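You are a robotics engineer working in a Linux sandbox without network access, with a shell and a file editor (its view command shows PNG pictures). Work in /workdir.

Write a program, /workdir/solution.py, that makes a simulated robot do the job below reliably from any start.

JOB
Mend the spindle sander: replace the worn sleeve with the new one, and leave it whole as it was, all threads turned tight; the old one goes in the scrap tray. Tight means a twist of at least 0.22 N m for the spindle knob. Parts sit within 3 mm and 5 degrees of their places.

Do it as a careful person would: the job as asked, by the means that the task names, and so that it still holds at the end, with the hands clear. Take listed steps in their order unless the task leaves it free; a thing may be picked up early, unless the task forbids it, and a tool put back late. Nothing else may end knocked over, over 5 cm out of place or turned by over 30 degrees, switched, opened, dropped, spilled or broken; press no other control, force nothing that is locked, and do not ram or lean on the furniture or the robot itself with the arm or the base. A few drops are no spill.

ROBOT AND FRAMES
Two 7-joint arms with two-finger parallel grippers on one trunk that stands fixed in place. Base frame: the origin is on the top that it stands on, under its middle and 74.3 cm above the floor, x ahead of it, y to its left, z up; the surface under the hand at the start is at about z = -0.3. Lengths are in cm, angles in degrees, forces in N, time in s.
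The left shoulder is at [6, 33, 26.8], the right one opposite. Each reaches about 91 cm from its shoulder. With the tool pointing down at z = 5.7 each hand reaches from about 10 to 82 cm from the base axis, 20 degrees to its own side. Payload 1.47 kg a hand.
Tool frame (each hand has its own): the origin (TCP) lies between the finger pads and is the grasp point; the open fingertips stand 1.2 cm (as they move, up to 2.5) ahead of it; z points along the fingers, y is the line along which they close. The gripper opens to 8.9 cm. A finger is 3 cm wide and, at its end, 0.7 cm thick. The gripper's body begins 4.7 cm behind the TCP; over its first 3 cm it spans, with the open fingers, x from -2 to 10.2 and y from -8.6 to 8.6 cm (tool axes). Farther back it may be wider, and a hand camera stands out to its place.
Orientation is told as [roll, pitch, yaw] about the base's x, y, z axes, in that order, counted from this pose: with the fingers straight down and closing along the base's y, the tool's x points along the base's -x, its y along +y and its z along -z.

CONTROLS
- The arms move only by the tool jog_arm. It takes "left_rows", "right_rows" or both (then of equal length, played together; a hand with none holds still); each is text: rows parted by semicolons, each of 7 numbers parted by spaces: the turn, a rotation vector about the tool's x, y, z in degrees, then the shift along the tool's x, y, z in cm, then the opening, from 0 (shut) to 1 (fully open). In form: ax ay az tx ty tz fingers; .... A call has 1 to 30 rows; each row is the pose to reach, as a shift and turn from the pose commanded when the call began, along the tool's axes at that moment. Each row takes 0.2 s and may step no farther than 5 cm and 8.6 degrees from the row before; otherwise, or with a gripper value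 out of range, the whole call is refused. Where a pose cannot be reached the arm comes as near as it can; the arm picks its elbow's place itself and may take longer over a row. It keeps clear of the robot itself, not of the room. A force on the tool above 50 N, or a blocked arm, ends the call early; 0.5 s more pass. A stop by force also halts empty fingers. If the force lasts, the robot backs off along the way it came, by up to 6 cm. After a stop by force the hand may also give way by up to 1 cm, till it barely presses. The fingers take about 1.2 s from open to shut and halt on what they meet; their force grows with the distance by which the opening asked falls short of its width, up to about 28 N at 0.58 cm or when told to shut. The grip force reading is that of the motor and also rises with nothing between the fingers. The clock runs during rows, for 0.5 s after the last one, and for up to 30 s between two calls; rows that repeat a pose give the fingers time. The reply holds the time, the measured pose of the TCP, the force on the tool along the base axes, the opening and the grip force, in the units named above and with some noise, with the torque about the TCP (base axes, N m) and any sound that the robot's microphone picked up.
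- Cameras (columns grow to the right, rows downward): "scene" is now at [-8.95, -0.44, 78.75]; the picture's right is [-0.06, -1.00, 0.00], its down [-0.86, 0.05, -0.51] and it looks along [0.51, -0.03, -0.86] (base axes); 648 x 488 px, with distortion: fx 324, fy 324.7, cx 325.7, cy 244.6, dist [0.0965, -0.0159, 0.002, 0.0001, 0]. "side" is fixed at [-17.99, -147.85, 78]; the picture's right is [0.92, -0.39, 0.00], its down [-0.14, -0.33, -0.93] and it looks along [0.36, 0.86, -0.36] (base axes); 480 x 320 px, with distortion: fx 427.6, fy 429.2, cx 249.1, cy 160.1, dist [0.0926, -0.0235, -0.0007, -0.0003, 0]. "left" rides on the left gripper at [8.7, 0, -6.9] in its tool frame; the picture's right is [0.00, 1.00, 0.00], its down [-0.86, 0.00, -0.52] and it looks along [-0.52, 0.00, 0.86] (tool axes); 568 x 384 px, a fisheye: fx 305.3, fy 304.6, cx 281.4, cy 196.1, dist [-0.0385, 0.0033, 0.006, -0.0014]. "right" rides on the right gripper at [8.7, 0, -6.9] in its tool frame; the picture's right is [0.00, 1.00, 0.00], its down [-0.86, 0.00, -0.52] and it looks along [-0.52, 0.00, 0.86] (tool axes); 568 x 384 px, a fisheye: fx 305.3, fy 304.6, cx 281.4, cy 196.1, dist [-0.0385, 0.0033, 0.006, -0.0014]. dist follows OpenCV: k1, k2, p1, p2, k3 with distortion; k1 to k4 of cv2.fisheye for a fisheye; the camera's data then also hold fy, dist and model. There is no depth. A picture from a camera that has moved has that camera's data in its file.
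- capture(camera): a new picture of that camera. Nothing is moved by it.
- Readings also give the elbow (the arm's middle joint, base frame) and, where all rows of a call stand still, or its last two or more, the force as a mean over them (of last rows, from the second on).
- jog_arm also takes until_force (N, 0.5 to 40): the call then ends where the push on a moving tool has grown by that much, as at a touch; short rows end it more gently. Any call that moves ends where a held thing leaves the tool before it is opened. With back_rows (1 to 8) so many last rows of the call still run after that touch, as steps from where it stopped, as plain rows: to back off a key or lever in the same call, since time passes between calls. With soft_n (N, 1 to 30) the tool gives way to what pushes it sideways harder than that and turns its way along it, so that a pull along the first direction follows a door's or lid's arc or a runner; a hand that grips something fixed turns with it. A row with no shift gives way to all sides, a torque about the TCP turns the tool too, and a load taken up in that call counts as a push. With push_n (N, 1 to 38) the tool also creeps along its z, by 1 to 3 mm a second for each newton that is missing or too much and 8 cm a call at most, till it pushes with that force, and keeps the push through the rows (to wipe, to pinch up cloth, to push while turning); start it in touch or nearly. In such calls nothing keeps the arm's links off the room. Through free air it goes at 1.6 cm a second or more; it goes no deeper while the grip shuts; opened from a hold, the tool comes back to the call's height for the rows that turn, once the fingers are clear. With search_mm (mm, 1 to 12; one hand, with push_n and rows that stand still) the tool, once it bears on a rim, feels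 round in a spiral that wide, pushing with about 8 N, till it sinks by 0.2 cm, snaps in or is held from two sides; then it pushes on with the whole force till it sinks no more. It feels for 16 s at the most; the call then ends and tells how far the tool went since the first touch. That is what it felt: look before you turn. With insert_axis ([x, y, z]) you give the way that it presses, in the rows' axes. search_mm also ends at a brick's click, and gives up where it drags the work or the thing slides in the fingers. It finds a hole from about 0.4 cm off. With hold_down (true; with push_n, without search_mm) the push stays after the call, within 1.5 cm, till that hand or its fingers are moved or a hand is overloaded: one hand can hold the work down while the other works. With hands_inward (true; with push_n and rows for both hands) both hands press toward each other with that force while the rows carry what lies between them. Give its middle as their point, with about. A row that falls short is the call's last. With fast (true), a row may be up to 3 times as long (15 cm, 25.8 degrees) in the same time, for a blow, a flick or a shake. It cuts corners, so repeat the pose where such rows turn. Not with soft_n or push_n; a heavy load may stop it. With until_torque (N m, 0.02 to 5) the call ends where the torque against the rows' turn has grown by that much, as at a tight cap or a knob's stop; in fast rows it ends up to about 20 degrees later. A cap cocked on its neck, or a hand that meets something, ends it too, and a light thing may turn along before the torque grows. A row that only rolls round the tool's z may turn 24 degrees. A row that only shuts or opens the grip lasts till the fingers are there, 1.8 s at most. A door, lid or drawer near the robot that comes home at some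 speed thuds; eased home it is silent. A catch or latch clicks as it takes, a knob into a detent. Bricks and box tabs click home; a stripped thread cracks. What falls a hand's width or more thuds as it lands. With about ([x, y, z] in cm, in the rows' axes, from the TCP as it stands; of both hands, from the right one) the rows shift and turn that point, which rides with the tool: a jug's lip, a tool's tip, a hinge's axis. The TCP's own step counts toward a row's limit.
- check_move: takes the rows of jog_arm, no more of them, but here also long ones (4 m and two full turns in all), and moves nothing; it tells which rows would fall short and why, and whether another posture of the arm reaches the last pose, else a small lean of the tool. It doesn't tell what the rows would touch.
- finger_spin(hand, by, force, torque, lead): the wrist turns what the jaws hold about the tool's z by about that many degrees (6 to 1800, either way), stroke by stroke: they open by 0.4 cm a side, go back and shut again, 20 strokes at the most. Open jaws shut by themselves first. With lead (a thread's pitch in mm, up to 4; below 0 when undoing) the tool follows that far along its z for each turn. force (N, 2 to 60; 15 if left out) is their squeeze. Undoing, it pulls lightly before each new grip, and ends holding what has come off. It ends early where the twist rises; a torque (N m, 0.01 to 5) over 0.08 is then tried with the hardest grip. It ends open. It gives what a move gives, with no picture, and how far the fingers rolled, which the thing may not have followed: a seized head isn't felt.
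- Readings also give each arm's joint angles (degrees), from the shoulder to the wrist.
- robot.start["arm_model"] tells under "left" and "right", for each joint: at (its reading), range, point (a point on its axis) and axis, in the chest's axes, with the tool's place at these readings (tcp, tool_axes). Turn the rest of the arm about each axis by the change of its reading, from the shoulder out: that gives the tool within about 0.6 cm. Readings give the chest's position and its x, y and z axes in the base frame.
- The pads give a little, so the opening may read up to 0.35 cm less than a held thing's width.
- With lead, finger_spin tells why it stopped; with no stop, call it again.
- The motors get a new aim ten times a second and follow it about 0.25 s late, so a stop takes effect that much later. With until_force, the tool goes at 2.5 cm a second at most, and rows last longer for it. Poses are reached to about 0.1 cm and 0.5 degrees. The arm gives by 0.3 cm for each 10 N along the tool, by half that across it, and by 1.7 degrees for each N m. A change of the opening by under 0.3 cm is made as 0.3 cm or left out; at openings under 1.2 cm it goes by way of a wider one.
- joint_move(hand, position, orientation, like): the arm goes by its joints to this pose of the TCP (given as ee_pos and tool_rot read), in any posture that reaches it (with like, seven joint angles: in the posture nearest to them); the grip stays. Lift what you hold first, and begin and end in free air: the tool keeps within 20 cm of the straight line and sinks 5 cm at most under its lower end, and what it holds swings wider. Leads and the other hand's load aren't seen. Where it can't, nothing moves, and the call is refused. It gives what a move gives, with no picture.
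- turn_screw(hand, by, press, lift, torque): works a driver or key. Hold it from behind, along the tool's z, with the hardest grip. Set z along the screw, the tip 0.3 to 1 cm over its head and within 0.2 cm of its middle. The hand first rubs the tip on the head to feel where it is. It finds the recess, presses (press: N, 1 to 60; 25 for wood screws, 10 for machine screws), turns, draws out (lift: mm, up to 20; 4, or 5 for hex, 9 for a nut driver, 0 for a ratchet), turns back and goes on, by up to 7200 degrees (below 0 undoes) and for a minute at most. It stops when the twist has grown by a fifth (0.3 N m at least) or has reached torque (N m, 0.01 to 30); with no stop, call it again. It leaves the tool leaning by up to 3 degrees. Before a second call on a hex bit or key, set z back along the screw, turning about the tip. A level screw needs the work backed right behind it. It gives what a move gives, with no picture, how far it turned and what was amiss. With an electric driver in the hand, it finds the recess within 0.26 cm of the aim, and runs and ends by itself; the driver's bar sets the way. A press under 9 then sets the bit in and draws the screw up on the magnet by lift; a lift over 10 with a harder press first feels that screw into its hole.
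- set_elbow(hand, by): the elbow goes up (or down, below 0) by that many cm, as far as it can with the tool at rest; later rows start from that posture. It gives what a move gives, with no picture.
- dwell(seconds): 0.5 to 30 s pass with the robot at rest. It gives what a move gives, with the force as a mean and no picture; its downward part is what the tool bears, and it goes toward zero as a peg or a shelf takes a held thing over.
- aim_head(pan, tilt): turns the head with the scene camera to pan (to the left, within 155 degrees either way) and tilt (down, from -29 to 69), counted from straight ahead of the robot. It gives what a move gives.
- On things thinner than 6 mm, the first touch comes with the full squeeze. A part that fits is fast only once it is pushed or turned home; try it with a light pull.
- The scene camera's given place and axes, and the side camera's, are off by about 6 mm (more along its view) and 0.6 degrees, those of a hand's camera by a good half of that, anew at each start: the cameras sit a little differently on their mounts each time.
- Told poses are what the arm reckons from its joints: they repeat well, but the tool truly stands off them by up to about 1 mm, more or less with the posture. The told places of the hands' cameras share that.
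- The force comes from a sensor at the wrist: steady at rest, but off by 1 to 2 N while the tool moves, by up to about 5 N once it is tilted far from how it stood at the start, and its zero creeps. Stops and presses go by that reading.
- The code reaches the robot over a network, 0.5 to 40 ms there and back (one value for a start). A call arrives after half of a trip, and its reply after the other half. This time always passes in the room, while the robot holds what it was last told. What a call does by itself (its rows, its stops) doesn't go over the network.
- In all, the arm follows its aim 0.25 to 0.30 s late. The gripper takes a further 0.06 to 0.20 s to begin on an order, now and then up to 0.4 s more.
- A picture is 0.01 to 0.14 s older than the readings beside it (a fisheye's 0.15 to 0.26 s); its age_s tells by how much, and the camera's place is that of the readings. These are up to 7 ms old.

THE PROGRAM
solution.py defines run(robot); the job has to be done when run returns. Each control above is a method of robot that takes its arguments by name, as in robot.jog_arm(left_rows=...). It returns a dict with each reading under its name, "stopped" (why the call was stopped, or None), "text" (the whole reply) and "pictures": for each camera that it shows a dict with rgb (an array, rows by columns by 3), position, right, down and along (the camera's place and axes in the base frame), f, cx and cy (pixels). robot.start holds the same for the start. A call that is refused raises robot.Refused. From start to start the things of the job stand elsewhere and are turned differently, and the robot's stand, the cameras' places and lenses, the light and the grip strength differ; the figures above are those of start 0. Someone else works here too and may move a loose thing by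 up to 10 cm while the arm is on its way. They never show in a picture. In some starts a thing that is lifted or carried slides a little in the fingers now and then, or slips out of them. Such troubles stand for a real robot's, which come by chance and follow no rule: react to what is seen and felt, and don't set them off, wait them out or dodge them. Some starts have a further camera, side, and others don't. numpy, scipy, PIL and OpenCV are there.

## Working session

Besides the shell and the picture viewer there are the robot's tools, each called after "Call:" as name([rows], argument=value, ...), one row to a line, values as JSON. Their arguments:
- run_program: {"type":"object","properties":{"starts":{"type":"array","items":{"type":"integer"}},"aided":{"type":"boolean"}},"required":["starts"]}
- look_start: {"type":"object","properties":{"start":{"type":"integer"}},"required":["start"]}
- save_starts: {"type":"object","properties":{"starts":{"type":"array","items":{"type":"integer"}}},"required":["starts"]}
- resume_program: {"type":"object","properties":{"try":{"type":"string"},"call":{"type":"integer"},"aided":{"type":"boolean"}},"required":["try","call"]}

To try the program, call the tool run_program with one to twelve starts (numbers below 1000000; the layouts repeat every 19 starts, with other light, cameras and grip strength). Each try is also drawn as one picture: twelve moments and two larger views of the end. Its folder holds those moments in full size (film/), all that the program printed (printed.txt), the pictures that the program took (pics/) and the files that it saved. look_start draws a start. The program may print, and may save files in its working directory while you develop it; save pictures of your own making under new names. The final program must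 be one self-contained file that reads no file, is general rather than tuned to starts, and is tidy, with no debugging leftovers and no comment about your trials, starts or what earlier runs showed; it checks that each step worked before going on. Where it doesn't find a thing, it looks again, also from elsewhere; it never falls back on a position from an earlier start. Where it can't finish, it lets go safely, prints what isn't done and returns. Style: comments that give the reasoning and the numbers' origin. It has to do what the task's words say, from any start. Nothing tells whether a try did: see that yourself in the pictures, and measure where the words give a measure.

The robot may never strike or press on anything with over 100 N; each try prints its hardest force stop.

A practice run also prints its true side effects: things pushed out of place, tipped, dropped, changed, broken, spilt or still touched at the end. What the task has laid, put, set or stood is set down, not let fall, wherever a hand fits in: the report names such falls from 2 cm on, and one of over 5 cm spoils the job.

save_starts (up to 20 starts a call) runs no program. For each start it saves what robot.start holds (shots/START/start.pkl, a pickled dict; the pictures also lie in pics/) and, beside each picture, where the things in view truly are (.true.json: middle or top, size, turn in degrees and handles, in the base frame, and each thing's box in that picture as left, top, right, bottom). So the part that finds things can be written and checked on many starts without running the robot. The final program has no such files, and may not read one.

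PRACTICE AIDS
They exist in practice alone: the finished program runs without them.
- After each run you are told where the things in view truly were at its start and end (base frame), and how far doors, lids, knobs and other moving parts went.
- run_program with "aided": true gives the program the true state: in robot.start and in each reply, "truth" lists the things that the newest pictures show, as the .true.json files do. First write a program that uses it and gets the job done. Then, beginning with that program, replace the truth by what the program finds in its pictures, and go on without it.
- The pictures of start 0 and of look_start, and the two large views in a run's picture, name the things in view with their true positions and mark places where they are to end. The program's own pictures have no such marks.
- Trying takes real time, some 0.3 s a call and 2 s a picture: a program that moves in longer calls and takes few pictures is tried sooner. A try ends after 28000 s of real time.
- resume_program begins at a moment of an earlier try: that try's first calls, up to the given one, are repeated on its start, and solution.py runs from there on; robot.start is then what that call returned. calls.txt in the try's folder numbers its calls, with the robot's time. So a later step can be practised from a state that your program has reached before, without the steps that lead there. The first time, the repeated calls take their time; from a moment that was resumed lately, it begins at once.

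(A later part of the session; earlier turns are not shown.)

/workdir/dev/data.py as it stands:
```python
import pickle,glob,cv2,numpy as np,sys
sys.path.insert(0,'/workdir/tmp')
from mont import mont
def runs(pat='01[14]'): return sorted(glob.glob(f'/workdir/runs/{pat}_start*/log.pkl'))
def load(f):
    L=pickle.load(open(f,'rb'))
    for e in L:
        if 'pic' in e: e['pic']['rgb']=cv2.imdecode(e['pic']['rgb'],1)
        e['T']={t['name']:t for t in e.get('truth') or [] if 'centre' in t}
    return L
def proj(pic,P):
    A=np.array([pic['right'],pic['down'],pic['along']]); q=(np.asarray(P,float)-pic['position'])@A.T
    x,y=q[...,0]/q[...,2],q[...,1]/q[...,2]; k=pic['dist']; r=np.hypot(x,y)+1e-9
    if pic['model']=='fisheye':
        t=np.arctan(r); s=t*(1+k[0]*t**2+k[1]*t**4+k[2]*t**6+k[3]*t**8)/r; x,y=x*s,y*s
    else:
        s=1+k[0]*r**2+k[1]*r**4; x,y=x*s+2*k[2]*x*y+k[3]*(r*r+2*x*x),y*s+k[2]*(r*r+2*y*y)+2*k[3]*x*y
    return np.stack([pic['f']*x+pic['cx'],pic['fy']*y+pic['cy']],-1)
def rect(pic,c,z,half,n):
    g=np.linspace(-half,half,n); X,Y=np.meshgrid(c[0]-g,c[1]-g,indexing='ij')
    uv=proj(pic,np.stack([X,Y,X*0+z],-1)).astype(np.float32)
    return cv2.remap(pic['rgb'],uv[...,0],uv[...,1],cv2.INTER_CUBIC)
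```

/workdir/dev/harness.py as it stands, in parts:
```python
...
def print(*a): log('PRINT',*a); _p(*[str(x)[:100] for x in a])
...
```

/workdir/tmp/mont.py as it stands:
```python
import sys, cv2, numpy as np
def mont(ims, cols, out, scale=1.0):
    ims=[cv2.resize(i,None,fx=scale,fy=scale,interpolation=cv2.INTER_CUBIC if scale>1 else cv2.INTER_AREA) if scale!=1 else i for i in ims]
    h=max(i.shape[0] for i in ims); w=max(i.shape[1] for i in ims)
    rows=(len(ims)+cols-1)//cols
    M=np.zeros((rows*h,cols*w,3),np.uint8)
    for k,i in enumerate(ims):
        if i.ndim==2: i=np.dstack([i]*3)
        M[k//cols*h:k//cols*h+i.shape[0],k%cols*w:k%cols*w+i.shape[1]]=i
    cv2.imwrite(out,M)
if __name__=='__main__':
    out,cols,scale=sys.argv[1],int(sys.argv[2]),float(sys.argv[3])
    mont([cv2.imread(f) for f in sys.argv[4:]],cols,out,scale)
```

```bash
cd /workdir && sed -n 1,330p dev/p4_job.py
```

```text
# ----------------------------------------------------------------------------------------- job

STROKE = 288        # four fifths of a turn: within the wrist's range, and the lobes stand as before
TIGHT = 0.38        # N m; the 0.22 asked for, and as much again as the reading can be off
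TOUCH = 2.5         # N; just over the 2 N by which the force reading is off while the tool moves
ATTEMPTS = 3


class Job:
    """The left hand does the work. The right one stands aside, and helps where the left can't reach."""

    def __init__(self, robot):
        self.robot, self.bench = robot, Bench()
        self.fitter, self.helper = Hand(robot, "left"), Hand(robot, "right")
        self.hand = self.fitter     # the one that is over the bench

    # Getting about

    def travel(self, pose):
        """Rise, and go over everything on the way until the hand is above the pose."""
        hand, bench = self.hand, self.bench
        way = np.vstack([hand.aim, hand.arc(pose)])
        depth = bench.depth_gauge(hand.load)
        bodies = [placed(hand.body(), p) for p in way]
        clear = way[:, 2] + 1 + [max(depth(b).max(), bench.z + STUD_TOP - b[:, 2].min()) for b in bodies]
        clear[[0, -1]] = np.maximum(clear[[0, -1]], [hand.aim[2], pose[2]])
        row = np.arange(len(way))
        way[:, 2] = np.max(clear - 2 * abs(row[:, None] - row), axis=1)     # 2 cm a row up or down
        end = raised(way[-1], clear[-1] - way[-1, 2])
        hand.follow(np.vstack([line(hand.aim, way[0], 1.2 if hand.load else 2.5), way, line(way[-1], end, 2)]))

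    def park(self):
        """Stand the hand out at its own side, with the elbow up."""
        hand = self.hand
        outward, twist = 50 * hand.sign, np.clip(hand.aim[3] - bearing(hand.pos - hand.shoulder), 60, 300)
        self.travel(np.array([*(hand.shoulder + 38 * heading(outward))[:2], TALLEST + 8, outward + twist, 0]))
        hand.read(self.robot.set_elbow(hand=hand.side, by=30))

    def use(self, hand):
        if hand is not self.hand:
            self.park()
            self.hand = hand

    def choose(self, options, part):
        """Of (hand, pose, cost) options, the cheapest that has room and is in reach."""
        depth = self.bench.depth_gauge(part)

        def cost(option):
            hand, pose, own_cost = option
            crowded = np.sum(depth(placed(hull(part.width + 1.5), pose)) > 0.2)
            off_middle = abs(pose[3] - bearing(pose[:3] - hand.shoulder) - 180)
            return own_cost + 40 * np.sqrt(crowded) + (abs(pose[3] - hand.aim[3]) + off_middle) / 20

        for hand, pose, _ in sorted((o for o in options if o[0].may_reach(o[1])), key=cost)[:40]:
            if hand.reaches(pose):
                return hand, pose
        raise Trouble(f"no hand can get there with the {part.name}")

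    # Looking

    def look(self):
        view = self.hand.look()
        if not self.hand.load:      # a held washer mirrors the wood
            self.bench.carve(view)
        return view

    def look_from_head(self):
        view = View(self.robot.capture(camera="scene")["pictures"]["scene"])
        self.bench.carve(view)
        return view

    def look_from_above(self, pos, height=18.0, twist=180):
        """Look down on pos from as near as the hand gets; twist 180 puts the camera on the far side."""
        shoulder = self.hand.shoulder
        radius, angle = np.clip(apart(pos, shoulder), REACH[0] + 4, REACH[1] - 3), bearing(pos - shoulder)
        self.travel(np.array([*(shoulder + radius * heading(angle))[:2], self.bench.z + height, angle + twist, 0]))
        return self.look()

    def other_views(self, pos):
        yield self.look_from_head()
        if pos is not None:
            for twist in (70, 290):
                yield self.look_from_above(pos, 26, twist)
        for x, y in ((40, 10), (35, -20), (15, -12), (22, 12), (28, 45), (52, 35)):
            for twist in (180, 70):
                yield self.look_from_above(np.array([x, y, 0]), 30, twist)

    def sight(self, thing, view, middle, reach):
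        pose = self.bench.detect(view, thing, middle, reach)
        if pose:
            thing.rot, thing.pos = pose
        return pose is not None

    def confirm(self, thing):
        """Look where the thing was last seen, and follow it until two sightings agree."""
        for _ in range(3):
            last = thing.pos
            view = self.look_from_above(last, 18 if thing in self.bench.parts else 28)
            if not self.sight(thing, view, last, 18):
                return False
            if apart(thing.pos, last) < 3:
                return True
        return False

    def find(self, thing):
        last = thing.pos
        if last is not None and self.confirm(thing):
            return
        for view in self.other_views(last):
            if self.sight(thing, view, (35, 0), 60) and self.confirm(thing):
                return
        thing.pos = last
        raise Trouble(f"the {thing.name} is nowhere to be seen")

    def locate(self, part):
        """Bring a part's pose up to date. One that was lost over the spindle may be back on it."""
        bench = self.bench
        if part.seated and part is not bench.knob:
            return
        if part.pos is not None and apart(part.pos, bench.sander.pos) < 5:
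            view = self.look_from_above(bench.sander.pos, 20)
            headings = range(0, 72, 6) if part is bench.knob else [0]
            lifts = np.arange(0, 0.9, 0.1) if part is bench.knob else np.zeros(1)   # it may be part way on
            poses = [(turn("z", h), bench.over_spindle(part.seat + part.half)) for h in headings]
            _, rot, pos = best_pose([view], part.shape, poses, lifts[:, None] * UP, 0.12)
            support, rot, pos = refine(view, part.shape, rot, pos, ON_SPINDLE, reaches=(0.15, 0.1))
            part.seated = support > 0.55
            if part.seated:
                part.rot, part.pos = rot, bench.over_spindle(pos[2] - bench.z)
                return
        self.find(part)

    def check_load(self):
        """See where the part sits in the fingers. One picture tells its distance only to 1 mm, so
        the height at which it was gripped is kept unless it is seen to have slid."""
        hand, view = self.hand, self.look()
        shape, rot, pos = hand.load.shape, hand.rot @ hand.load_rot, hand.pos + hand.rot @ hand.load_pos
        best = refine(view, shape, rot, pos, AS_GRIPPED, hand.rot)
        if best[0] < 0.7 or abs((best[2] - pos) @ hand.rot[:, 0]) > 0.12:
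            best = (0.0, rot, pos)
            for slide in sorted(grid(0.8, 0.4, hand.rot[:, 0], hand.rot[:, 2]), key=np.linalg.norm):
                best = max(best, refine(view, shape, rot, pos + slide, SLID, hand.rot), key=lambda found: found[0])
                if best[0] > 0.8:
                    break
        if best[0] < 0.45:
            raise Trouble(f"the {hand.load.name} is askew in the fingers")
        hand.load_rot, hand.load_pos = hand.rot.T @ best[1], (best[2] - hand.pos) @ hand.rot
        return view

    # Taking and setting down

    def grip_pose(self, part, top, yaw, lean):
        """The pose that has the part's grip point between the pads, the tips just off its floor."""
        rot = attitude(yaw, lean)
        across = part.body @ part.rot.T @ rot[:, 1]     # a lobe on one side, two on the other: off centre
        pos = part.pos + part.grip_height * top - 1.1 * rot[:, 2] + (across.max() + across.min()) / 2 * rot[:, 1]
        lowest = part.pos[2] + (part.body @ part.rot.T)[:, 2].min()
        pos[2] = max(pos[2], lowest + 0.12 - (hull(part.width) @ rot.T)[:, 2].min())
        return np.array([*pos, yaw, lean])

    def grips(self, part, hand):
        """Ways to grip a part, with their costs. A tipped one is taken with the hand leaning so that
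        leaning back stands it up."""
        axis = part.rot[:, 2]
        lobe = bearing(part.rot[:, 0]) + 90
        if abs(axis[2]) > 0.95:
            leans = ((0, 0), (-15, 60), (20, 60), (-28, 70)) if part.upright() else ((LEANS[1], 0),)
            ways = [(axis, lobe + turned, lean, cost) for lean, cost in leans[:1 if part.seated else None]
                    for turned in range(0, 360, 15 if part.reversible else 36)]
        else:
            ways = [(top, bearing(side * top), np.clip(np.mean(LEANS) + side * np.degrees(np.arccos(top[2])) / 2, *LEANS), 0)
                    for top in ((axis, -axis) if part.reversible else (axis,)) for side in (1, -1)]
        return [(self.grip_pose(part, top, hand.workable_yaw(part.pos, yaw), lean), cost)
                for top, yaw, lean, cost in ways]

    def reach_for(self, part, pose):
        hand = self.hand
        hand.asked = part.width + 1.5
        self.travel(pose)
        if self.lower(pose, 0.5, 4):
            raise Trouble(f"the fingers met something on their way to the {part.name}")

    def grip(self, part):
        hand = self.hand
        hand.fingers(part.squeeze)
        hand.load, hand.load_rot, hand.load_pos = part, hand.rot.T @ part.rot, (part.pos - hand.pos) @ hand.rot
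        if not hand.holds() or hand.opening > part.width + 0.4:
            hand.release()
            raise Trouble(f"the fingers missed the {part.name}")

    def pick(self, part, wanted):
        """Grip a part where it lies, with the wanted hand if that can."""
        hand, pose = self.choose([(hand, pose, cost + 100 * (hand is not wanted))
                                  for hand in (self.fitter, self.helper)[:1 if part.seated else None]
                                  for pose, cost in self.grips(part, hand)], part)
        self.use(hand)
        self.reach_for(part, pose)
        if not part.seated:     # it may have been moved up to the last moment
            support, rot, pos = refine(self.look(), part.shape, part.rot, part.pos, ON_FLOOR,
                                       reaches=(0.7, 0.35, 0.15, 0.08))
            if support < 0.4 or apart(pos, part.pos) > 0.9:
                raise Trouble(f"the {part.name} is no longer where it was seen")
            hand.move(pose + [*(pos - part.pos)[:2], 0, 0, 0], 0.3)
            part.rot, part.pos = rot, pos
        self.grip(part)

    def take(self, part, hand):
        """Get a part upright into a hand that points down, if need be by way of the bench."""
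        for _ in range(5):
            self.pick(part, hand)
            if self.hand is hand and part.upright() and hand.aim[4] == 0:
                return
            self.lay_aside(hand)
            self.locate(part)
        raise Trouble(f"the {part.name} can't be stood up")

    def lower(self, pose, step, force=TOUCH):
        """Go on to a pose until something is met; True if it was."""
        return self.hand.move(pose, step, until_force=force)

    def pose_for(self, place, yaw):
        """The pose that stands the load on a place, as upright as the hand can lean."""
        hand = self.hand
        axis = hand.load_rot[:, 2]
        lean = np.degrees(np.arctan2(axis[0], -axis[2]))
        if hand.load.reversible:
            lean = np.mean(LEANS) + wrap(lean - np.mean(LEANS), 180)
        lean = np.clip(lean, *LEANS) if abs(lean) > 1.5 else 0.0    # less is within the fit's error
        rot = attitude(yaw, lean)
        foot = hand.load_pos - hand.load.half * (rot @ axis)[2] * axis
        return np.array([*(place - rot @ foot)[:2], place[2] - (hand.load_body() @ rot.T)[:, 2].min(), yaw, lean])

    def carry(self, place):
        """Bring the load above a place, turned so that the hand has room there."""
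        hand = self.hand
        hand.load.seated = False
        yaws = [hand.workable_yaw(place, hand.aim[3] + turned) for turned in range(0, 360, 15)]
        self.travel(self.choose([(hand, self.pose_for(place, yaw), 0) for yaw in yaws], hand.load)[1])

    def set_down(self, place):
        """Lower the load until it is borne, and let go. It may have slid by 1 cm either way."""
        hand = self.hand
        pose = self.pose_for(place, hand.aim[3])
        if self.lower(raised(pose, 1.2), 0.5) and hand.pos[2] > pose[2] + 2:
            raise Trouble(f"something is in the way of the {hand.load.name}")
        self.lower(raised(pose, -1.5), 0.15)
        hand.release()

    def lay_aside(self, *hands):
        place = self.bench.free_place(self.hand.load, [self.hand, *hands])
        self.carry(place)
        self.set_down(place)

    def slip_on(self):
        """Lower the load over the spindle until it is borne. Returns the height of its foot."""
        hand, bench, part = self.hand, self.bench, self.hand.load
        for _ in range(2):
            self.check_load()
            pose = self.pose_for(bench.over_spindle(STUD_TOP + 0.5), hand.aim[3])
            hand.move(pose, 0.5)
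            if apart(hand.foot(), bench.sander.pos) < 0.05:
                break
        pose = raised(pose, part.seat - STUD_TOP - 1.5)
        self.lower(pose, 0.15)
        self.check_load()
        if part is not bench.knob and hand.foot()[2] - bench.z > part.seat + 0.35:
            hand.follow([hand.aim] * 3, push_n=5, search_mm=4)
            self.lower(raised(hand.aim, pose[2] - hand.aim[2]), 0.15)
            self.check_load()
        return hand.foot()[2] - bench.z

    # The knob's thread

    def wrench_pose(self, wrist):
        """A grip on the seated knob with one pad on a lobe and one on two, near a wrist angle."""
        hand, knob = self.hand, self.bench.knob
        yaw = hand.aim[3] + wrist - hand.wrist
        return self.grip_pose(knob, UP, yaw + wrap(bearing(knob.rot[:, 0]) + 90 - yaw, 36), 0)

    def comes_away(self):
        """A light pull tells whether the thread holds the knob."""
        return not self.hand.move(raised(self.hand.aim, 0.6), 0.1, until_force=5)

    def unscrew(self):
        hand, knob = self.hand, self.bench.knob
        pose = self.wrench_pose(-STROKE / 2)
        self.reach_for(knob, pose)
        for _ in range(12):     # the thread is six turns long
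            self.grip(knob)
            hand.spin(self.bench.sander.pos, -STROKE, 18, PITCH)
            if self.comes_away():
                knob.seated = False
                return
            hand.release()
            pose = raised(pose, PITCH * STROKE / 360)
            hand.wind_to(pose)
        raise Trouble("the knob doesn't come off")

    def draw_tight(self):
        """Turn on in small steps, which don't swing back as a stop does. True once the twist holds."""
        hand = self.hand
        for _ in range(25):
            hand.spin(self.bench.sander.pos, 1.5, 1.5)
            if hand.moment[2] > TIGHT - 0.1 and hand.steady_twist() > TIGHT:
                return True
        return False

    def screw_on(self):
        hand, knob, spindle = self.hand, self.bench.knob, self.bench.sander.pos
        for _ in range(16):
            stiff = hand.spin(spindle, hand.wrist + STROKE / 2, 12, push_n=3, until_torque=0.15)
            tight = stiff and self.draw_tight()
            hand.release()
            if tight:
                return
            knob.pos[:2] = spindle[:2]
            hand.wind_to(self.wrench_pose(STROKE / 2))
            self.grip(knob)
        raise Trouble("the knob doesn't get tight")

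    # The steps. Each can be begun afresh after trouble.

    def survey(self):
        """Find the spindle, and with it the true pose of the hand's camera on its mount."""
        hand, bench = self.hand, self.bench
        self.find(bench.sander)
        views = [self.look_from_above(bench.sander.pos, height, twist)
                 for height, twist in ((30, 180), (25, 315), (20, 225), (25, 135), (20, 45))]
        self.calibrate(views, 0.5)
        # The pictures can't tell the camera's height on its mount from the bench's; a touch can.
```

```bash
cd /workdir && sed -n 330,700p dev/p4_job.py; cat dev/harness.py
```

```text
        # The pictures can't tell the camera's height on its mount from the bench's; a touch can.
        hand.fingers(0)
        pose = np.array([*bench.over_spindle(KNOB_TOP + fingertip(0)), hand.aim[3], 0])
        hand.move(raised(pose, hand.aim[2] - pose[2]))
        touched = self.lower(raised(pose, -2), 0.1)
        height = hand.pos[2] - fingertip(0) - KNOB_TOP
        hand.move(raised(hand.aim, 1.5))
        hand.fingers(6)
        if not touched:
            raise Trouble("the knob isn't felt where it is seen")
        bench.z = height
        self.calibrate(views, 0.001)
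        for part in (bench.worn, bench.washer, bench.knob):
            part.pos = bench.over_spindle(part.seat + part.half)
        for thing in (bench.tray, bench.new):
            if not any(self.sight(thing, view, bench.sander.pos, 35) for view in views):
                self.find(thing)

    def calibrate(self, views, height_spread):
        """Seen from all round, the spindle is in one place only if the camera's mount is right."""
        bench = self.bench
        start = bench.over_spindle(0)

        def pose_of(x):
            for view in views:
                view.set_mount(x[3:])
            return np.eye(3), start + x[:3]

        # The mount is told to be off by some 0.3 cm (more along the view) and 0.3 degrees.
        spread = np.array([1, 1, height_spread, 0.25, 0.25, 0.5, 0.3, 0.3, 0.3])
        x, support = fit(views, spindle_marks, pose_of, spread, (1.2, 0.7, 0.4, 0.2, 0.08))
        if support < 0.75:
            raise Trouble("the pictures of the spindle don't agree")
        bench.sander.pos, bench.z, self.hand.mount = start + x[:3], start[2] + x[2], x[3:]

    def take_off(self, part):
        self.locate(part)
        if part.seated and part is self.bench.knob:
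            self.unscrew()
        elif part.seated or self.bench.floor(part.pos) > self.bench.z:
            self.pick(part, self.fitter)
        if self.hand.load:
            self.lay_aside(self.fitter)

    def scrap(self, sleeve):
        bench = self.bench
        if not sleeve.seated:
            self.locate(sleeve)
            if bench.tray.covers(sleeve.pos, -1):
                return
        self.find(bench.tray)
        # Off the tray's middle by 3 cm the sleeve still stands 1 cm clear of its wall.
        beyond = apart(bench.tray.pos, self.fitter.shoulder) - REACH[1] + 1
        hand = self.fitter if beyond < 3 else self.helper
        self.pick(sleeve, hand)
        if sleeve.seated:
            self.draw_off(sleeve)
        if self.hand is not hand:
            self.lay_aside(hand)
            self.locate(sleeve)
            self.pick(sleeve, hand)
        nearer = np.clip(beyond, 0, 3) * heading(bearing(hand.shoulder - bench.tray.pos)) * (hand is self.fitter)
        place = bench.tray.pos + nearer + TRAY_FLOOR * UP
        self.carry(place)
        view = self.look()
        if view.sample(view.mask("tray"), place + circle(SLEEVE_R)).mean() < 0.7:
            raise Trouble("the scrap tray is no longer where it was seen")
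        self.set_down(place)
        self.find(sleeve)
        if not bench.tray.covers(sleeve.pos, -1):
            raise Trouble("the worn sleeve isn't in the tray")

    def draw_off(self, sleeve):
        """Lift the sleeve off, and see that the black drum, which sits loose, has stayed."""
        hand, bench = self.hand, self.bench
        gripped = hand.aim
        sleeve.seated = False
        hand.move(raised(gripped, STUD_TOP + 3 - sleeve.seat), 1.0)
        view = self.check_load()
        drum = bench.over_spindle(sleeve.seat + 3) + grid(1.2, 0.4, hand.rot[:, 1], UP)
        if np.median(view.sample(view.light, drum)) > -0.5:
            self.lower(raised(gripped, -0.5), 0.3)
            hand.release()
            sleeve.squeeze += 0.06
            raise Trouble("the drum came up with the sleeve")

    def put_on(self, part):
        self.locate(part)
        if part.seated:
            return
        self.take(part, self.fitter)
        self.carry(self.bench.over_spindle(STUD_TOP))
        if abs(self.slip_on() - part.seat) > 0.35:
            raise Trouble(f"the {part.name} doesn't go down to its seat")
        self.hand.release()
        part.seated = True

    def fasten(self, knob):
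        hand, bench = self.fitter, self.bench
        self.take_off(knob)     # if it sits wrongly on the thread, it has to start again
        self.take(knob, hand)
        self.carry(bench.over_spindle(STUD_TOP))
        self.travel(self.pose_for(bench.over_spindle(STUD_TOP), hand.aim[3] + STROKE / 2 + 15 - hand.wrist))
        if abs(self.slip_on() - STUD_TOP) > 0.4:
            raise Trouble("the knob doesn't meet the stud")
        knob.seated = True
        self.screw_on()
        self.locate(knob)
        if not knob.seated or abs(knob.pos[2] + knob.half - bench.z - KNOB_TOP) > 0.2:
            raise Trouble("the knob is tight, but not down where it was")

    def attempt(self, step, *parts):
        for left in reversed(range(ATTEMPTS)):
            try:
                self.let_go()
                self.use(self.fitter)
                return step(*parts)
            except (Trouble, self.robot.Refused) as trouble:
                print(f"Trouble: {trouble}")
                if not left:
                    raise

    def let_go(self):
        if self.hand.load and self.hand.load.seated:
            self.hand.release()
        elif self.hand.load:
            self.lay_aside(self.fitter)

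    def make_room(self):
        self.look_from_head()
        self.hand = self.helper
        self.use(self.fitter)
        self.hand.read(self.robot.set_elbow(hand=self.hand.side, by=30))

    def withdraw(self):
        self.hand.move(raised(self.hand.aim, max(0, self.bench.z + TALLEST - self.hand.aim[2])))


def run(robot):
    job = Job(robot)
    bench = job.bench
    steps = [("make room to work", job.make_room),
             ("find the sander, the tray and the new sleeve", job.survey),
             ("take off the knob", job.take_off, bench.knob),
             ("take off the washer", job.take_off, bench.washer),
             ("put the worn sleeve in the scrap tray", job.scrap, bench.worn),
             ("put on the new sleeve", job.put_on, bench.new),
             ("put back the washer", job.put_on, bench.washer),
             ("screw the knob tight", job.fasten, bench.knob)]
    try:
        while steps:
            job.attempt(*steps[0][1:])
            steps.pop(0)
        print("The sander has its new sleeve and the knob is tight; the worn sleeve is in the scrap tray.")
    except (Trouble, robot.Refused):
        print("Not done: " + "; ".join(step[0] for step in steps) + ".")
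    try:
        job.attempt(job.withdraw)
    except (Trouble, robot.Refused):
        print("Not done: draw the hands clear.")


# ---- practice harness (not part of the final program)
import pickle as _pk, time as _tm, traceback as _tb
_f=open('log.txt','w'); _p=print; _TR={}; _PICS=[]; _JOB=[]
def log(*a): _p(*a,file=_f,flush=True)
def print(*a): log('PRINT',*a); _p(*[str(x)[:100] for x in a])
def _r(x,n=2): return np.round(x,n).tolist()
class _Proxy:
    def __init__(s,r): s.r=r; s.start=r.start; s.Refused=r.Refused; s.n=0
    def __getattr__(s,name):
        fn=getattr(s.r,name)
        def call(**k):
            s.n+=1; r=fn(**k); side=k.get('hand') or ('right' if 'right_rows' in k else 'left')
            for t in r.get('truth') or []:
                if 'centre' in t: _TR[t['name']]=t
            if name=='capture':
                p=dict(r['pictures'][k['camera']]); p['rgb']=cv2.imencode('.png',p['rgb'])[1]; h=_JOB[0].hand
                _PICS.append(dict(n=s.n,cam=k['camera'],pic=p,p=h.pos,R=h.rot,o=h.opening,mount=h.mount,truth=r.get('truth'),load=h.load and h.load.name,bz=_JOB[0].bench.z,sander=(_JOB[0].bench.sander.rot,_JOB[0].bench.sander.pos),tray=(_JOB[0].bench.tray.rot,_JOB[0].bench.tray.pos))); log(f'    {s.n} pic#{len(_PICS)-1}',k['camera'])
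            elif name=='check_move':
                if not r['text'].startswith('every'): log(f'    {s.n} check',side,r['text'][:160].replace('\n',' '))
            elif name!='dwell':
                o={a:b for a,b in k.items() if 'rows' not in a and a!='about'}
                x=[l for l in r['text'].split('\n') if not l.startswith(('left','right','chest','head','time_s','stopped'))]
                log(f"    {s.n} {name[:3]} {side[0]} {o or ''} t={r['time_s']} p={_r(r[side+'_ee_pos'])} r={_r(r[side+'_tool_rot'])} f={_r(r[side+'_contact_force'])} mz={r[side+'_moment'][2]} o={r[side+'_opening']} g={r[side+'_grip_force']} q3,7={r[side+'_joint angles'][2]:.0f},{r[side+'_joint angles'][6]:.0f} {(r['stopped'] or '')[:110]} {x or ''}")
            return r
        return call
_N={'knob':'spindle knob','washer':'drum washer','sander':'drum washer'}
def _true(t):
    e=_TR.get(_N.get(t.name,t.name))
    if not e: return None
    p=np.array(e['centre'],float)
    if t.name=='knob' and e['tilt']<5: p-=0.14*heading(e['yaw'])
    return p,e['tilt']
def _err(t,pos):
    q=_true(t); return '' if q is None or pos is None else f'err={_r(pos-q[0])} truetilt={q[1]}'
def _wrap(cls,name,after=None,before=False):
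    fn=getattr(cls,name)
    def w(s,*a,**k):
        if before: log(name,*[getattr(x,'name','') for x in a])
        r=fn(s,*a,**k)
        if after: log('  '+name,after(s,r,*a))
        return r
    setattr(cls,name,w)
for _n in ('survey','take_off','scrap','put_on','fasten','pick','set_down','slip_on','unscrew','screw_on','find','park','draw_off'): _wrap(Job,_n,before=True)
_SUP=[]; _refine=refine
def refine(*a,**k):
    r=_refine(*a,**k); _SUP.append(r[0]); return r
_M=[]; _match=Bench.match
def _m(*a):
    r=_match(*a); _M.append(r[0]); return r
Bench.match=staticmethod(_m)
def _pop(L):
    r=_r(sorted(L)[::-1][:3]),len(L); L.clear(); _SUP.clear(); return r
def _tilt(R): return round(float(np.degrees(np.arccos(np.clip(R[2,2],-1,1)))),1)
_wrap(Job,'sight',lambda s,r,t,*a:f'{t.name} {r} match={_pop(_M)} pos={t.pos is not None and _r(t.pos)} tilt={_tilt(t.rot)} {_err(t,t.pos)}')
_wrap(Job,'locate',lambda s,r,t:f'{t.name} seated={t.seated} sup={_pop(_SUP)} z={t.pos[2]-s.bench.z-t.half:.2f} yaw={bearing(t.rot[:,0]):.0f}')
_wrap(Job,'check_load',lambda s,r:f'{s.hand.load.name} sup={_pop(_SUP)} in={_r(s.hand.load_pos)} tilt={_tilt(s.hand.rot@s.hand.load_rot)} foot={_r(s.hand.foot()-s.bench.over_spindle(0))} {_err(s.hand.load,s.hand.pos+s.hand.rot@s.hand.load_pos)}')
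_wrap(Job,'grip',lambda s,r,t:f'{t.name} sup={_pop(_SUP)} in={_r(s.hand.load_pos)}')
_wrap(Job,'choose',lambda s,r,*a:f'{r[0].side} {_r(r[1],1)}')
_wrap(Job,'calibrate',lambda s,r,*a:f'{_r(s.bench.sander.pos)} mount={_r(s.hand.mount)} {_err(s.bench.sander,s.bench.over_spindle(12.65))}')
_wrap(Hand,'steady_twist',lambda s,r:round(r,2))
_init=Job.__init__
def _i(s,r): _init(s,r); _JOB[:]=[s]
Job.__init__=_i
_run=run
def run(robot):
    try: _run(_Proxy(robot))
    except Exception: log(_tb.format_exc()); _p('CRASH',_tb.format_exc()[-300:])
    finally: _pk.dump(_PICS,open('log.pkl','wb')); np.save('heights.npy',_JOB[0].bench.heights()); log('cpu',_tm.process_time())
```

```bash
cd /workdir; ls; ls runs; cat dev/x1.py; cat dev/tv.py; cat tmp/pics.py
```

```text
dev
pics
runs
shots
solution.py
start0
tmp
002_start0
003_start0
004_start0
005_start0
006_start0
007_start0
008_start0
009_start0
010_start0
011_start1
011_start2
011_start3
012_start1
013_start1
014_start10
014_start11
014_start13
014_start14
014_start15
014_start16
014_start4
014_start5
014_start6
014_start7
014_start8
014_start9
015_start0
016_start0
016_start1
016_start16
017_start0
017_start5
018_start16
def _run(robot):
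    job=Job(robot)
    for p in (-75,75): robot.r.aim_head(pan=p,tilt=35); robot.capture(camera='scene')
    robot.r.aim_head(pan=0,tilt=60)
    L,R=job.fitter,job.helper
    for az,r in ((-50,38),(-85,33),(-70,45),(-70,52)):
        job.hand=R; job.travel(np.array([*(R.shoulder+r*heading(az))[:2],34,az+290,0])); out=[]
        for p in ((26,-25,28),(26,-29,24),(22,-29,24),(18,-27,24),(22,-29,7),(18,-25,7),(14,-18,3)):
            for yaw in (0,110):
                pose=np.array([*p,yaw,0.]); way=line(L.aim,pose,10)[::-3][::-1]
                t=robot.r.check_move(left_rows=";".join(" ".join(f"{v:.3f}" for v in (*row, 0.7)) for row in L.rows(way)))['text']
                out.append(int(t.startswith('every')))
                if not out[-1]: last=t
        _p(az,r,robot.dwell(seconds=.5)['right_elbow'],out)
    _p(last[:500])
import sys; sys.path.insert(0,'/workdir/dev'); sys.path.insert(0,'/workdir/tmp')
from data import *
import sol,time
from sol import *
CAL=pickle.load(open('/workdir/tmp/cal.pkl','rb'))
def mk(e,m):
    if e['cam']=='scene': return View(e['pic'])
    v=View(e['pic'],m); tip=fingertip(e['o'])+.1
    for side in (-1, 1):
        for profile in ([(-0.1, tip), (0.9, tip), (-0.1, -2), (1.6, -2)],[(0.3, -0.8), (1.8, -0.8), (0.3, -5), (5, -5)]):
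            v.hide(e['p'] + [(x, side * (e['o'] / 2 + y), z) for x in (-1.7, 1.7) for y, z in profile] @ e['R'].T)
    return v
def truepose(e,n):
    t=e['T'][n]; p=np.array(t['centre'],float)
    if n=='spindle knob' and t['tilt']<5: p-=0.14*heading(t['yaw'])
    return turn('z',t['yaw']),p
def draw(v,shape,rot,pos,half=3.2,n=260):
    P,A,M=outline(v,shape,rot,pos); uv=v.project(P@rot.T+pos); c=v.project(pos); h=half*305/np.linalg.norm(pos-v.eye); s=n/(2*h)
    im=cv2.warpAffine(v.picture['rgb'],np.array([[s,0,n/2-s*c[0]],[0,s,n/2-s*c[1]]]),(n,n),flags=cv2.INTER_CUBIC)
    im=(255*(im/255.)**0.6).astype(np.uint8)[...,::-1].copy()
    for q in (uv-c)*s+n/2:
        if 0<q[0]<n-1 and 0<q[1]<n-1: im[int(round(q[1])),int(round(q[0]))]=(0,255,0); im[int(round(q[1])),int(round(q[0]))-1]=(0,255,0)
    return im
def hmap(h): return cv2.resize(cv2.applyColorMap((np.clip(h/28,0,1)*255).astype(np.uint8)[::-1,::-1],cv2.COLORMAP_TURBO),None,fx=3,fy=3,interpolation=cv2.INTER_NEAREST)
import sys; sys.path.insert(0,'dev')
from data import *
L=load(f'runs/{sys.argv[1]}/log.pkl'); idx=[int(a) for a in sys.argv[2:]]
mont([L[i]['pic']['rgb'][...,::-1] for i in idx],min(3,len(idx)),'tmp/m.png',0.9)
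```

View /workdir/start0/pics/000_scene.png

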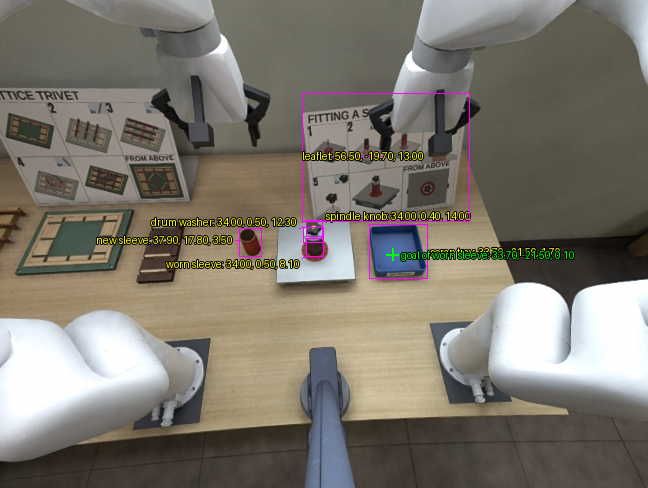

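View /workdir/start0/pics/000_side.png

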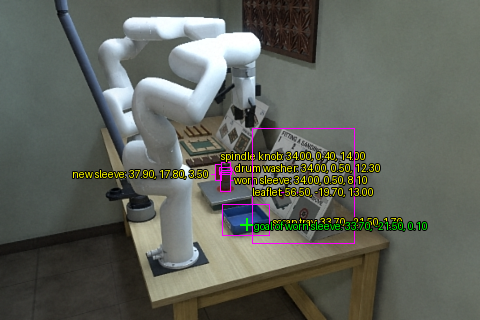

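```bash
cd /workdir && python3 - <<'E'
import json,glob,numpy as np
for s in range(19):
    f=glob.glob(f'shots/{s}/**/*scene*.true.json',recursive=True)[0]
    T=json.load(open(f)); T=T if isinstance(T,list) else T.get('things',T)
    D={t['name']:np.array(t.get('centre',t.get('top',[0,0,0]))) for t in T}
    L=np.array([6,33]);R=np.array([6,-33]); d=lambda n,S:round(float(np.linalg.norm(D[n][:2]-S)),1) if n in D else None
    print(s,'spindle',D['drum washer'][:2],'L',d('drum washer',L),'R',d('drum washer',R),'| tray L',d('scrap tray',L),'R',d('scrap tray',R),'| new L',d('new sleeve',L),'R',d('new sleeve',R),'| leaflet',D.get('leaflet',np.zeros(3))[:2]-D['drum washer'][:2])
E
cat dev/data.py; grep -v '^    ' runs/016_start1/log.txt | cut -c1-170 | tail -32
```

```text
0 spindle [34.   0.5] L 42.9 R 43.7 | tray L 61.1 R 30.0 | new L 35.3 R 60.0 | leaflet [ 22.5 -20.2]
1 spindle [22.2  4.1] L 33.1 R 40.5 | tray L 53.6 R 23.0 | new L 12.5 R 61.2 | leaflet [ 21.4 -25.2]
2 spindle [32.8  1.1] L 41.7 R 43.4 | tray L 59.4 R 27.9 | new L 38.8 R 67.7 | leaflet [ 25.4 -27. ]
3 spindle [26.3  0.5] L 38.3 R 39.2 | tray L 58.6 R 24.6 | new L 23.6 R 56.5 | leaflet [ 22.1 -24.1]
4 spindle [25.8  0.9] L 37.7 R 39.3 | tray L 56.5 R 20.9 | new L 40.7 R 55.9 | leaflet [ 20.  -28.9]
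5 spindle [34.5 -0.3] L 43.8 R 43.4 | tray L 62.9 R 31.9 | new L 22.7 R 57.1 | leaflet [ 24.1 -18.8]
6 spindle [28.   9.8] L 32.0 R 48.1 | tray L 50.4 R 30.6 | new L 38.9 R 65.8 | leaflet [ 26.3 -26.2]
7 spindle [32.2  0. ] L 42.1 R 42.1 | tray L 61.4 R 29.3 | new L 21.1 R 52.8 | leaflet [ 25.2 -12.5]
8 spindle [22.9  9.4] L 29.0 R 45.6 | tray L 48.5 R 26.2 | new L 40.0 R 66.8 | leaflet [ 25.4 -17.7]
9 spindle [26.7  4.7] L 35.1 R 43.0 | tray L 53.3 R 24.1 | new L 24.7 R 57.2 | leaflet [ 20.8 -21.1]
10 spindle [33.  13.1] L 33.5 R 53.4 | tray L 50.1 R 36.6 | new L 29.4 R 69.7 | leaflet [ 27.3 -20.6]
11 spindle [28.2  4.8] L 35.9 R 43.8 | tray L 54.7 R 26.9 | new L 19.7 R 56.1 | leaflet [ 26.9 -17.6]
12 spindle [24.7  0.3] L 37.7 R 38.2 | tray L 58.3 R 23.5 | new L 17.2 R 54.3 | leaflet [ 24.5 -18.5]
13 spindle [26.   7.4] L 32.5 R 45.1 | tray L 51.9 R 27.7 | new L 28.2 R 60.5 | leaflet [ 23.6 -17.8]
14 spindle [24.  -0.3] L 37.9 R 37.3 | tray L 58.1 R 20.7 | new L 19.5 R 55.3 | leaflet [ 24.6 -23.7]
15 spindle [27.6  3.1] L 36.9 R 42.1 | tray L 55.9 R 25.1 | new L 25.1 R 57.8 | leaflet [ 21.7 -19.4]
16 spindle [26.7 -7.3] L 45.3 R 33.0 | tray L 65.3 R 20.0 | new L 41.5 R 48.8 | leaflet [ 19.5 -28.9]
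17 spindle [27.8  0.3] L 39.3 R 39.8 | tray L 58.1 R 23.0 | new L 23.1 R 56.0 | leaflet [ 24.8 -18.4]
18 spindle [26.3 -0.4] L 39.1 R 38.4 | tray L 58.5 R 21.5 | new L 20.1 R 50.8 | leaflet [ 23.5 -23.6]
import pickle,glob,cv2,numpy as np,sys
sys.path.insert(0,'/workdir/tmp')
from mont import mont
def runs(pat='01[14]'): return sorted(glob.glob(f'/workdir/runs/{pat}_start*/log.pkl'))
def load(f):
    L=pickle.load(open(f,'rb'))
    for e in L:
        if 'pic' in e: e['pic']['rgb']=cv2.imdecode(e['pic']['rgb'],1)
        e['T']={t['name']:t for t in e.get('truth') or [] if 'centre' in t}
    return L
def proj(pic,P):
    A=np.array([pic['right'],pic['down'],pic['along']]); q=(np.asarray(P,float)-pic['position'])@A.T
    x,y=q[...,0]/q[...,2],q[...,1]/q[...,2]; k=pic['dist']; r=np.hypot(x,y)+1e-9
    if pic['model']=='fisheye':
        t=np.arctan(r); s=t*(1+k[0]*t**2+k[1]*t**4+k[2]*t**6+k[3]*t**8)/r; x,y=x*s,y*s
    else:
        s=1+k[0]*r**2+k[1]*r**4; x,y=x*s+2*k[2]*x*y+k[3]*(r*r+2*x*x),y*s+k[2]*(r*r+2*y*y)+2*k[3]*x*y
    return np.stack([pic['f']*x+pic['cx'],pic['fy']*y+pic['cy']],-1)
def rect(pic,c,z,half,n):
    g=np.linspace(-half,half,n); X,Y=np.meshgrid(c[0]-g,c[1]-g,indexing='ij')
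    uv=proj(pic,np.stack([X,Y,X*0+z],-1)).astype(np.float32)
    return cv2.remap(pic['rgb'],uv[...,0],uv[...,1],cv2.INTER_CUBIC)
  sight scrap tray True match=([0.61], 1) pos=[23.34, -17.81, -0.63] tilt=0.0 err=[0.14, -0.01, -2.03] truetilt=0
pick worn sleeve 
  choose left [22.2, 4.2, 11.0, 75.0, 0.0]
  grip worn sleeve sup=([], 0) in=[0.01, -0.01, 3.19]
draw_off worn sleeve
  check_load worn sleeve sup=([0.89], 1) in=[0.06, -0.03, 3.19] tilt=0.0 foot=[-0.04, -0.06, 16.81] err=[0.03, -0.01, -0.03] truetilt=0
  choose left [23.3, -17.8, 6.8, 105.0, 0.0]
set_down 
find worn sleeve
  sight worn sleeve True match=([0.58], 1) pos=[23.3, -17.86, 3.57] tilt=0.0 err=[0.0, -0.06, -0.03] truetilt=0
put_on new sleeve
find new sleeve
  sight new sleeve True match=([0.63], 1) pos=[17.16, 27.28, 3.18] tilt=0.0 err=[0.06, 0.08, -0.02] truetilt=0
  locate new sleeve seated=False sup=([], 0) z=0.02 yaw=-0
pick new sleeve 
  choose left [17.4, 27.1, 6.3, 149.9, -15.0]
  grip new sleeve sup=([0.95], 1) in=[0.64, 0.04, 3.16]
  choose left [53.2, 14.9, 6.4, 149.9, -15.1]
PRINT Trouble: the left hand didn't get where it was sent. stopped in row 15 (left hand): the force on the tool passed its limit at 57 N (the readings are from after the 
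  choose left [53.2, 14.9, 6.4, 149.0, -15.1]
PRINT Trouble: the left hand didn't get where it was sent. stopped in row 4 (left hand): the force on the tool passed its limit at 53 N (the readings are from after the s
  choose left [53.2, 14.9, 6.4, 147.9, -15.1]
PRINT Trouble: the left hand didn't get where it was sent. stopped in row 4 (left hand): the force on the tool passed its limit at 54 N (the readings are from after the s
PRINT Not done: put on the new sleeve; put back the washer; screw the knob tight.
  choose left [53.2, 14.9, 6.4, 147.2, -15.1]
PRINT Trouble: the left hand didn't get where it was sent. 
  choose left [53.2, 14.9, 6.4, 146.4, -15.1]
PRINT Trouble: the left hand didn't get where it was sent. stopped in row 3 (left hand): the force on the tool passed its limit at 53 N (the readings are from after the s
  choose left [53.2, 14.9, 6.4, 145.8, -15.1]
PRINT Trouble: the left hand didn't get where it was sent. 
PRINT Not done: draw the hands clear.
cpu 1.966114882
```

```bash
cd /workdir && awk '/^slip_on/{n++} n>=3' runs/016_start0/log.txt | cut -c1-215 | sed -e "s/'//g" | grep -v ' jog l  t' | head -40
```

```text
slip_on
    197 pic#28 left
  check_load knob sup=([0.8, 0.79, 0.79], 26) in=[-0.01, 0.15, 1.43] tilt=0.4 foot=[0.02, 0.14, 14.96] err=[-0.12, 0.28, 0.21] truetilt=1
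    200 pic#29 left
  check_load knob sup=([0.77], 1) in=[-0.04, 0.15, 1.43] tilt=0.4 foot=[-0.1, 0.02, 14.28] err=[-0.14, 0.16, 0.13] truetilt=1
    202 jog l {until_force: 2.5} t=355.8 p=[33.8, 0.55, 16.37] r=[0.4, -0.1, -68.3] f=[0.3, 0.1, 0.6] mz=0.01 o=3.72 g=27.6 q3,7=36,159 stopped in row 3 (left hand): the force on the tool changed by as much as was
    204 pic#30 left
  check_load knob sup=([0.75, 0.75, 0.75], 26) in=[0.14, 0.09, 1.55] tilt=0.4 foot=[-0.1, 0.19, 13.97] err=[-0.14, 0.13, 0.12] truetilt=0
screw_on
    205 jog l {push_n: 3, until_torque: 0.15} t=364.4 p=[33.88, 0.42, 16.26] r=[0.2, -0.1, -11.3] f=[2.7, 0.8, 2.4] mz=0.05 o=3.72 g=27.9 q3,7=25,-143  
  grip knob sup=([], 0) in=[-0.01, 0.14, 1.46]
    210 jog l {push_n: 3, until_torque: 0.15} t=379.6 p=[33.94, 0.4, 16.08] r=[0.1, 0.0, -11.5] f=[2.4, 2.2, 4.6] mz=0.05 o=3.67 g=27.7 q3,7=23,-143  
  grip knob sup=([], 0) in=[-0.0, 0.16, 1.51]
    215 jog l {push_n: 3, until_torque: 0.15} t=392.7 p=[33.92, 0.39, 16.03] r=[0.1, -0.2, -11.8] f=[3.1, 1.1, 2.5] mz=0.05 o=3.67 g=27.3 q3,7=22,-143  
  grip knob sup=([], 0) in=[-0.04, 0.16, 1.52]
    220 jog l {push_n: 3, until_torque: 0.15} t=406.2 p=[33.88, 0.4, 15.94] r=[-0.1, 0.1, -12.0] f=[0.6, 1.5, 3.3] mz=0.05 o=3.67 g=28.0 q3,7=21,-144  
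  grip knob sup=([], 0) in=[0.02, 0.14, 1.51]
    225 jog l {push_n: 3, until_torque: 0.15} t=419.2 p=[33.94, 0.39, 15.83] r=[0.0, 0.0, -12.1] f=[-0.3, 2.4, 5.1] mz=0.06 o=3.67 g=27.4 q3,7=21,-144  
  grip knob sup=([], 0) in=[0.02, 0.14, 1.43]
    230 jog l {push_n: 3, until_torque: 0.15} t=432.5 p=[33.94, 0.4, 15.64] r=[-0.3, 0.0, -12.3] f=[0.4, 0.5, 3.4] mz=0.05 o=3.67 g=27.8 q3,7=20,-144  
  grip knob sup=([], 0) in=[-0.03, 0.12, 1.56]
    235 jog l {push_n: 3, until_torque: 0.15} t=442.0 p=[34.06, 0.64, 15.71] r=[0.0, 0.1, 151.1] f=[1.4, 0.1, 0.9] mz=-0.24 o=3.67 g=27.7 q3,7=24,19 stopped in row 12 (left hand): the torque grew by the amount a
  grip knob sup=([], 0) in=[-0.05, 0.14, 1.62]
    265 jog l {push_n: 3, until_torque: 0.15} t=470.5 p=[33.84, 0.62, 15.73] r=[0.2, 0.1, -105.9] f=[0.4, 0.3, 0.3] mz=-0.09 o=3.72 g=27.2 q3,7=27,122 stopped in row 2 (left hand): the torque grew by the amount 
  steady_twist 0.12
  steady_twist 0.12
  steady_twist 0.14
  steady_twist 0.15
  steady_twist 0.13
  steady_twist 0.12
  grip knob sup=([], 0) in=[-0.02, 0.15, 1.59]
    319 jog l {push_n: 3, until_torque: 0.15} t=520.6 p=[33.81, 0.5, 15.7] r=[0.1, -0.1, -71.3] f=[0.8, 0.5, 0.2] mz=-0.05 o=3.72 g=28.1 q3,7=28,157 stopped in row 2 (left hand): the torque grew by the amount as
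  steady_twist 0.13
  steady_twist 0.14
  steady_twist 0.14
  steady_twist 0.16
  steady_twist 0.17
  steady_twist 0.16
  steady_twist 0.18
  steady_twist 0.18
```

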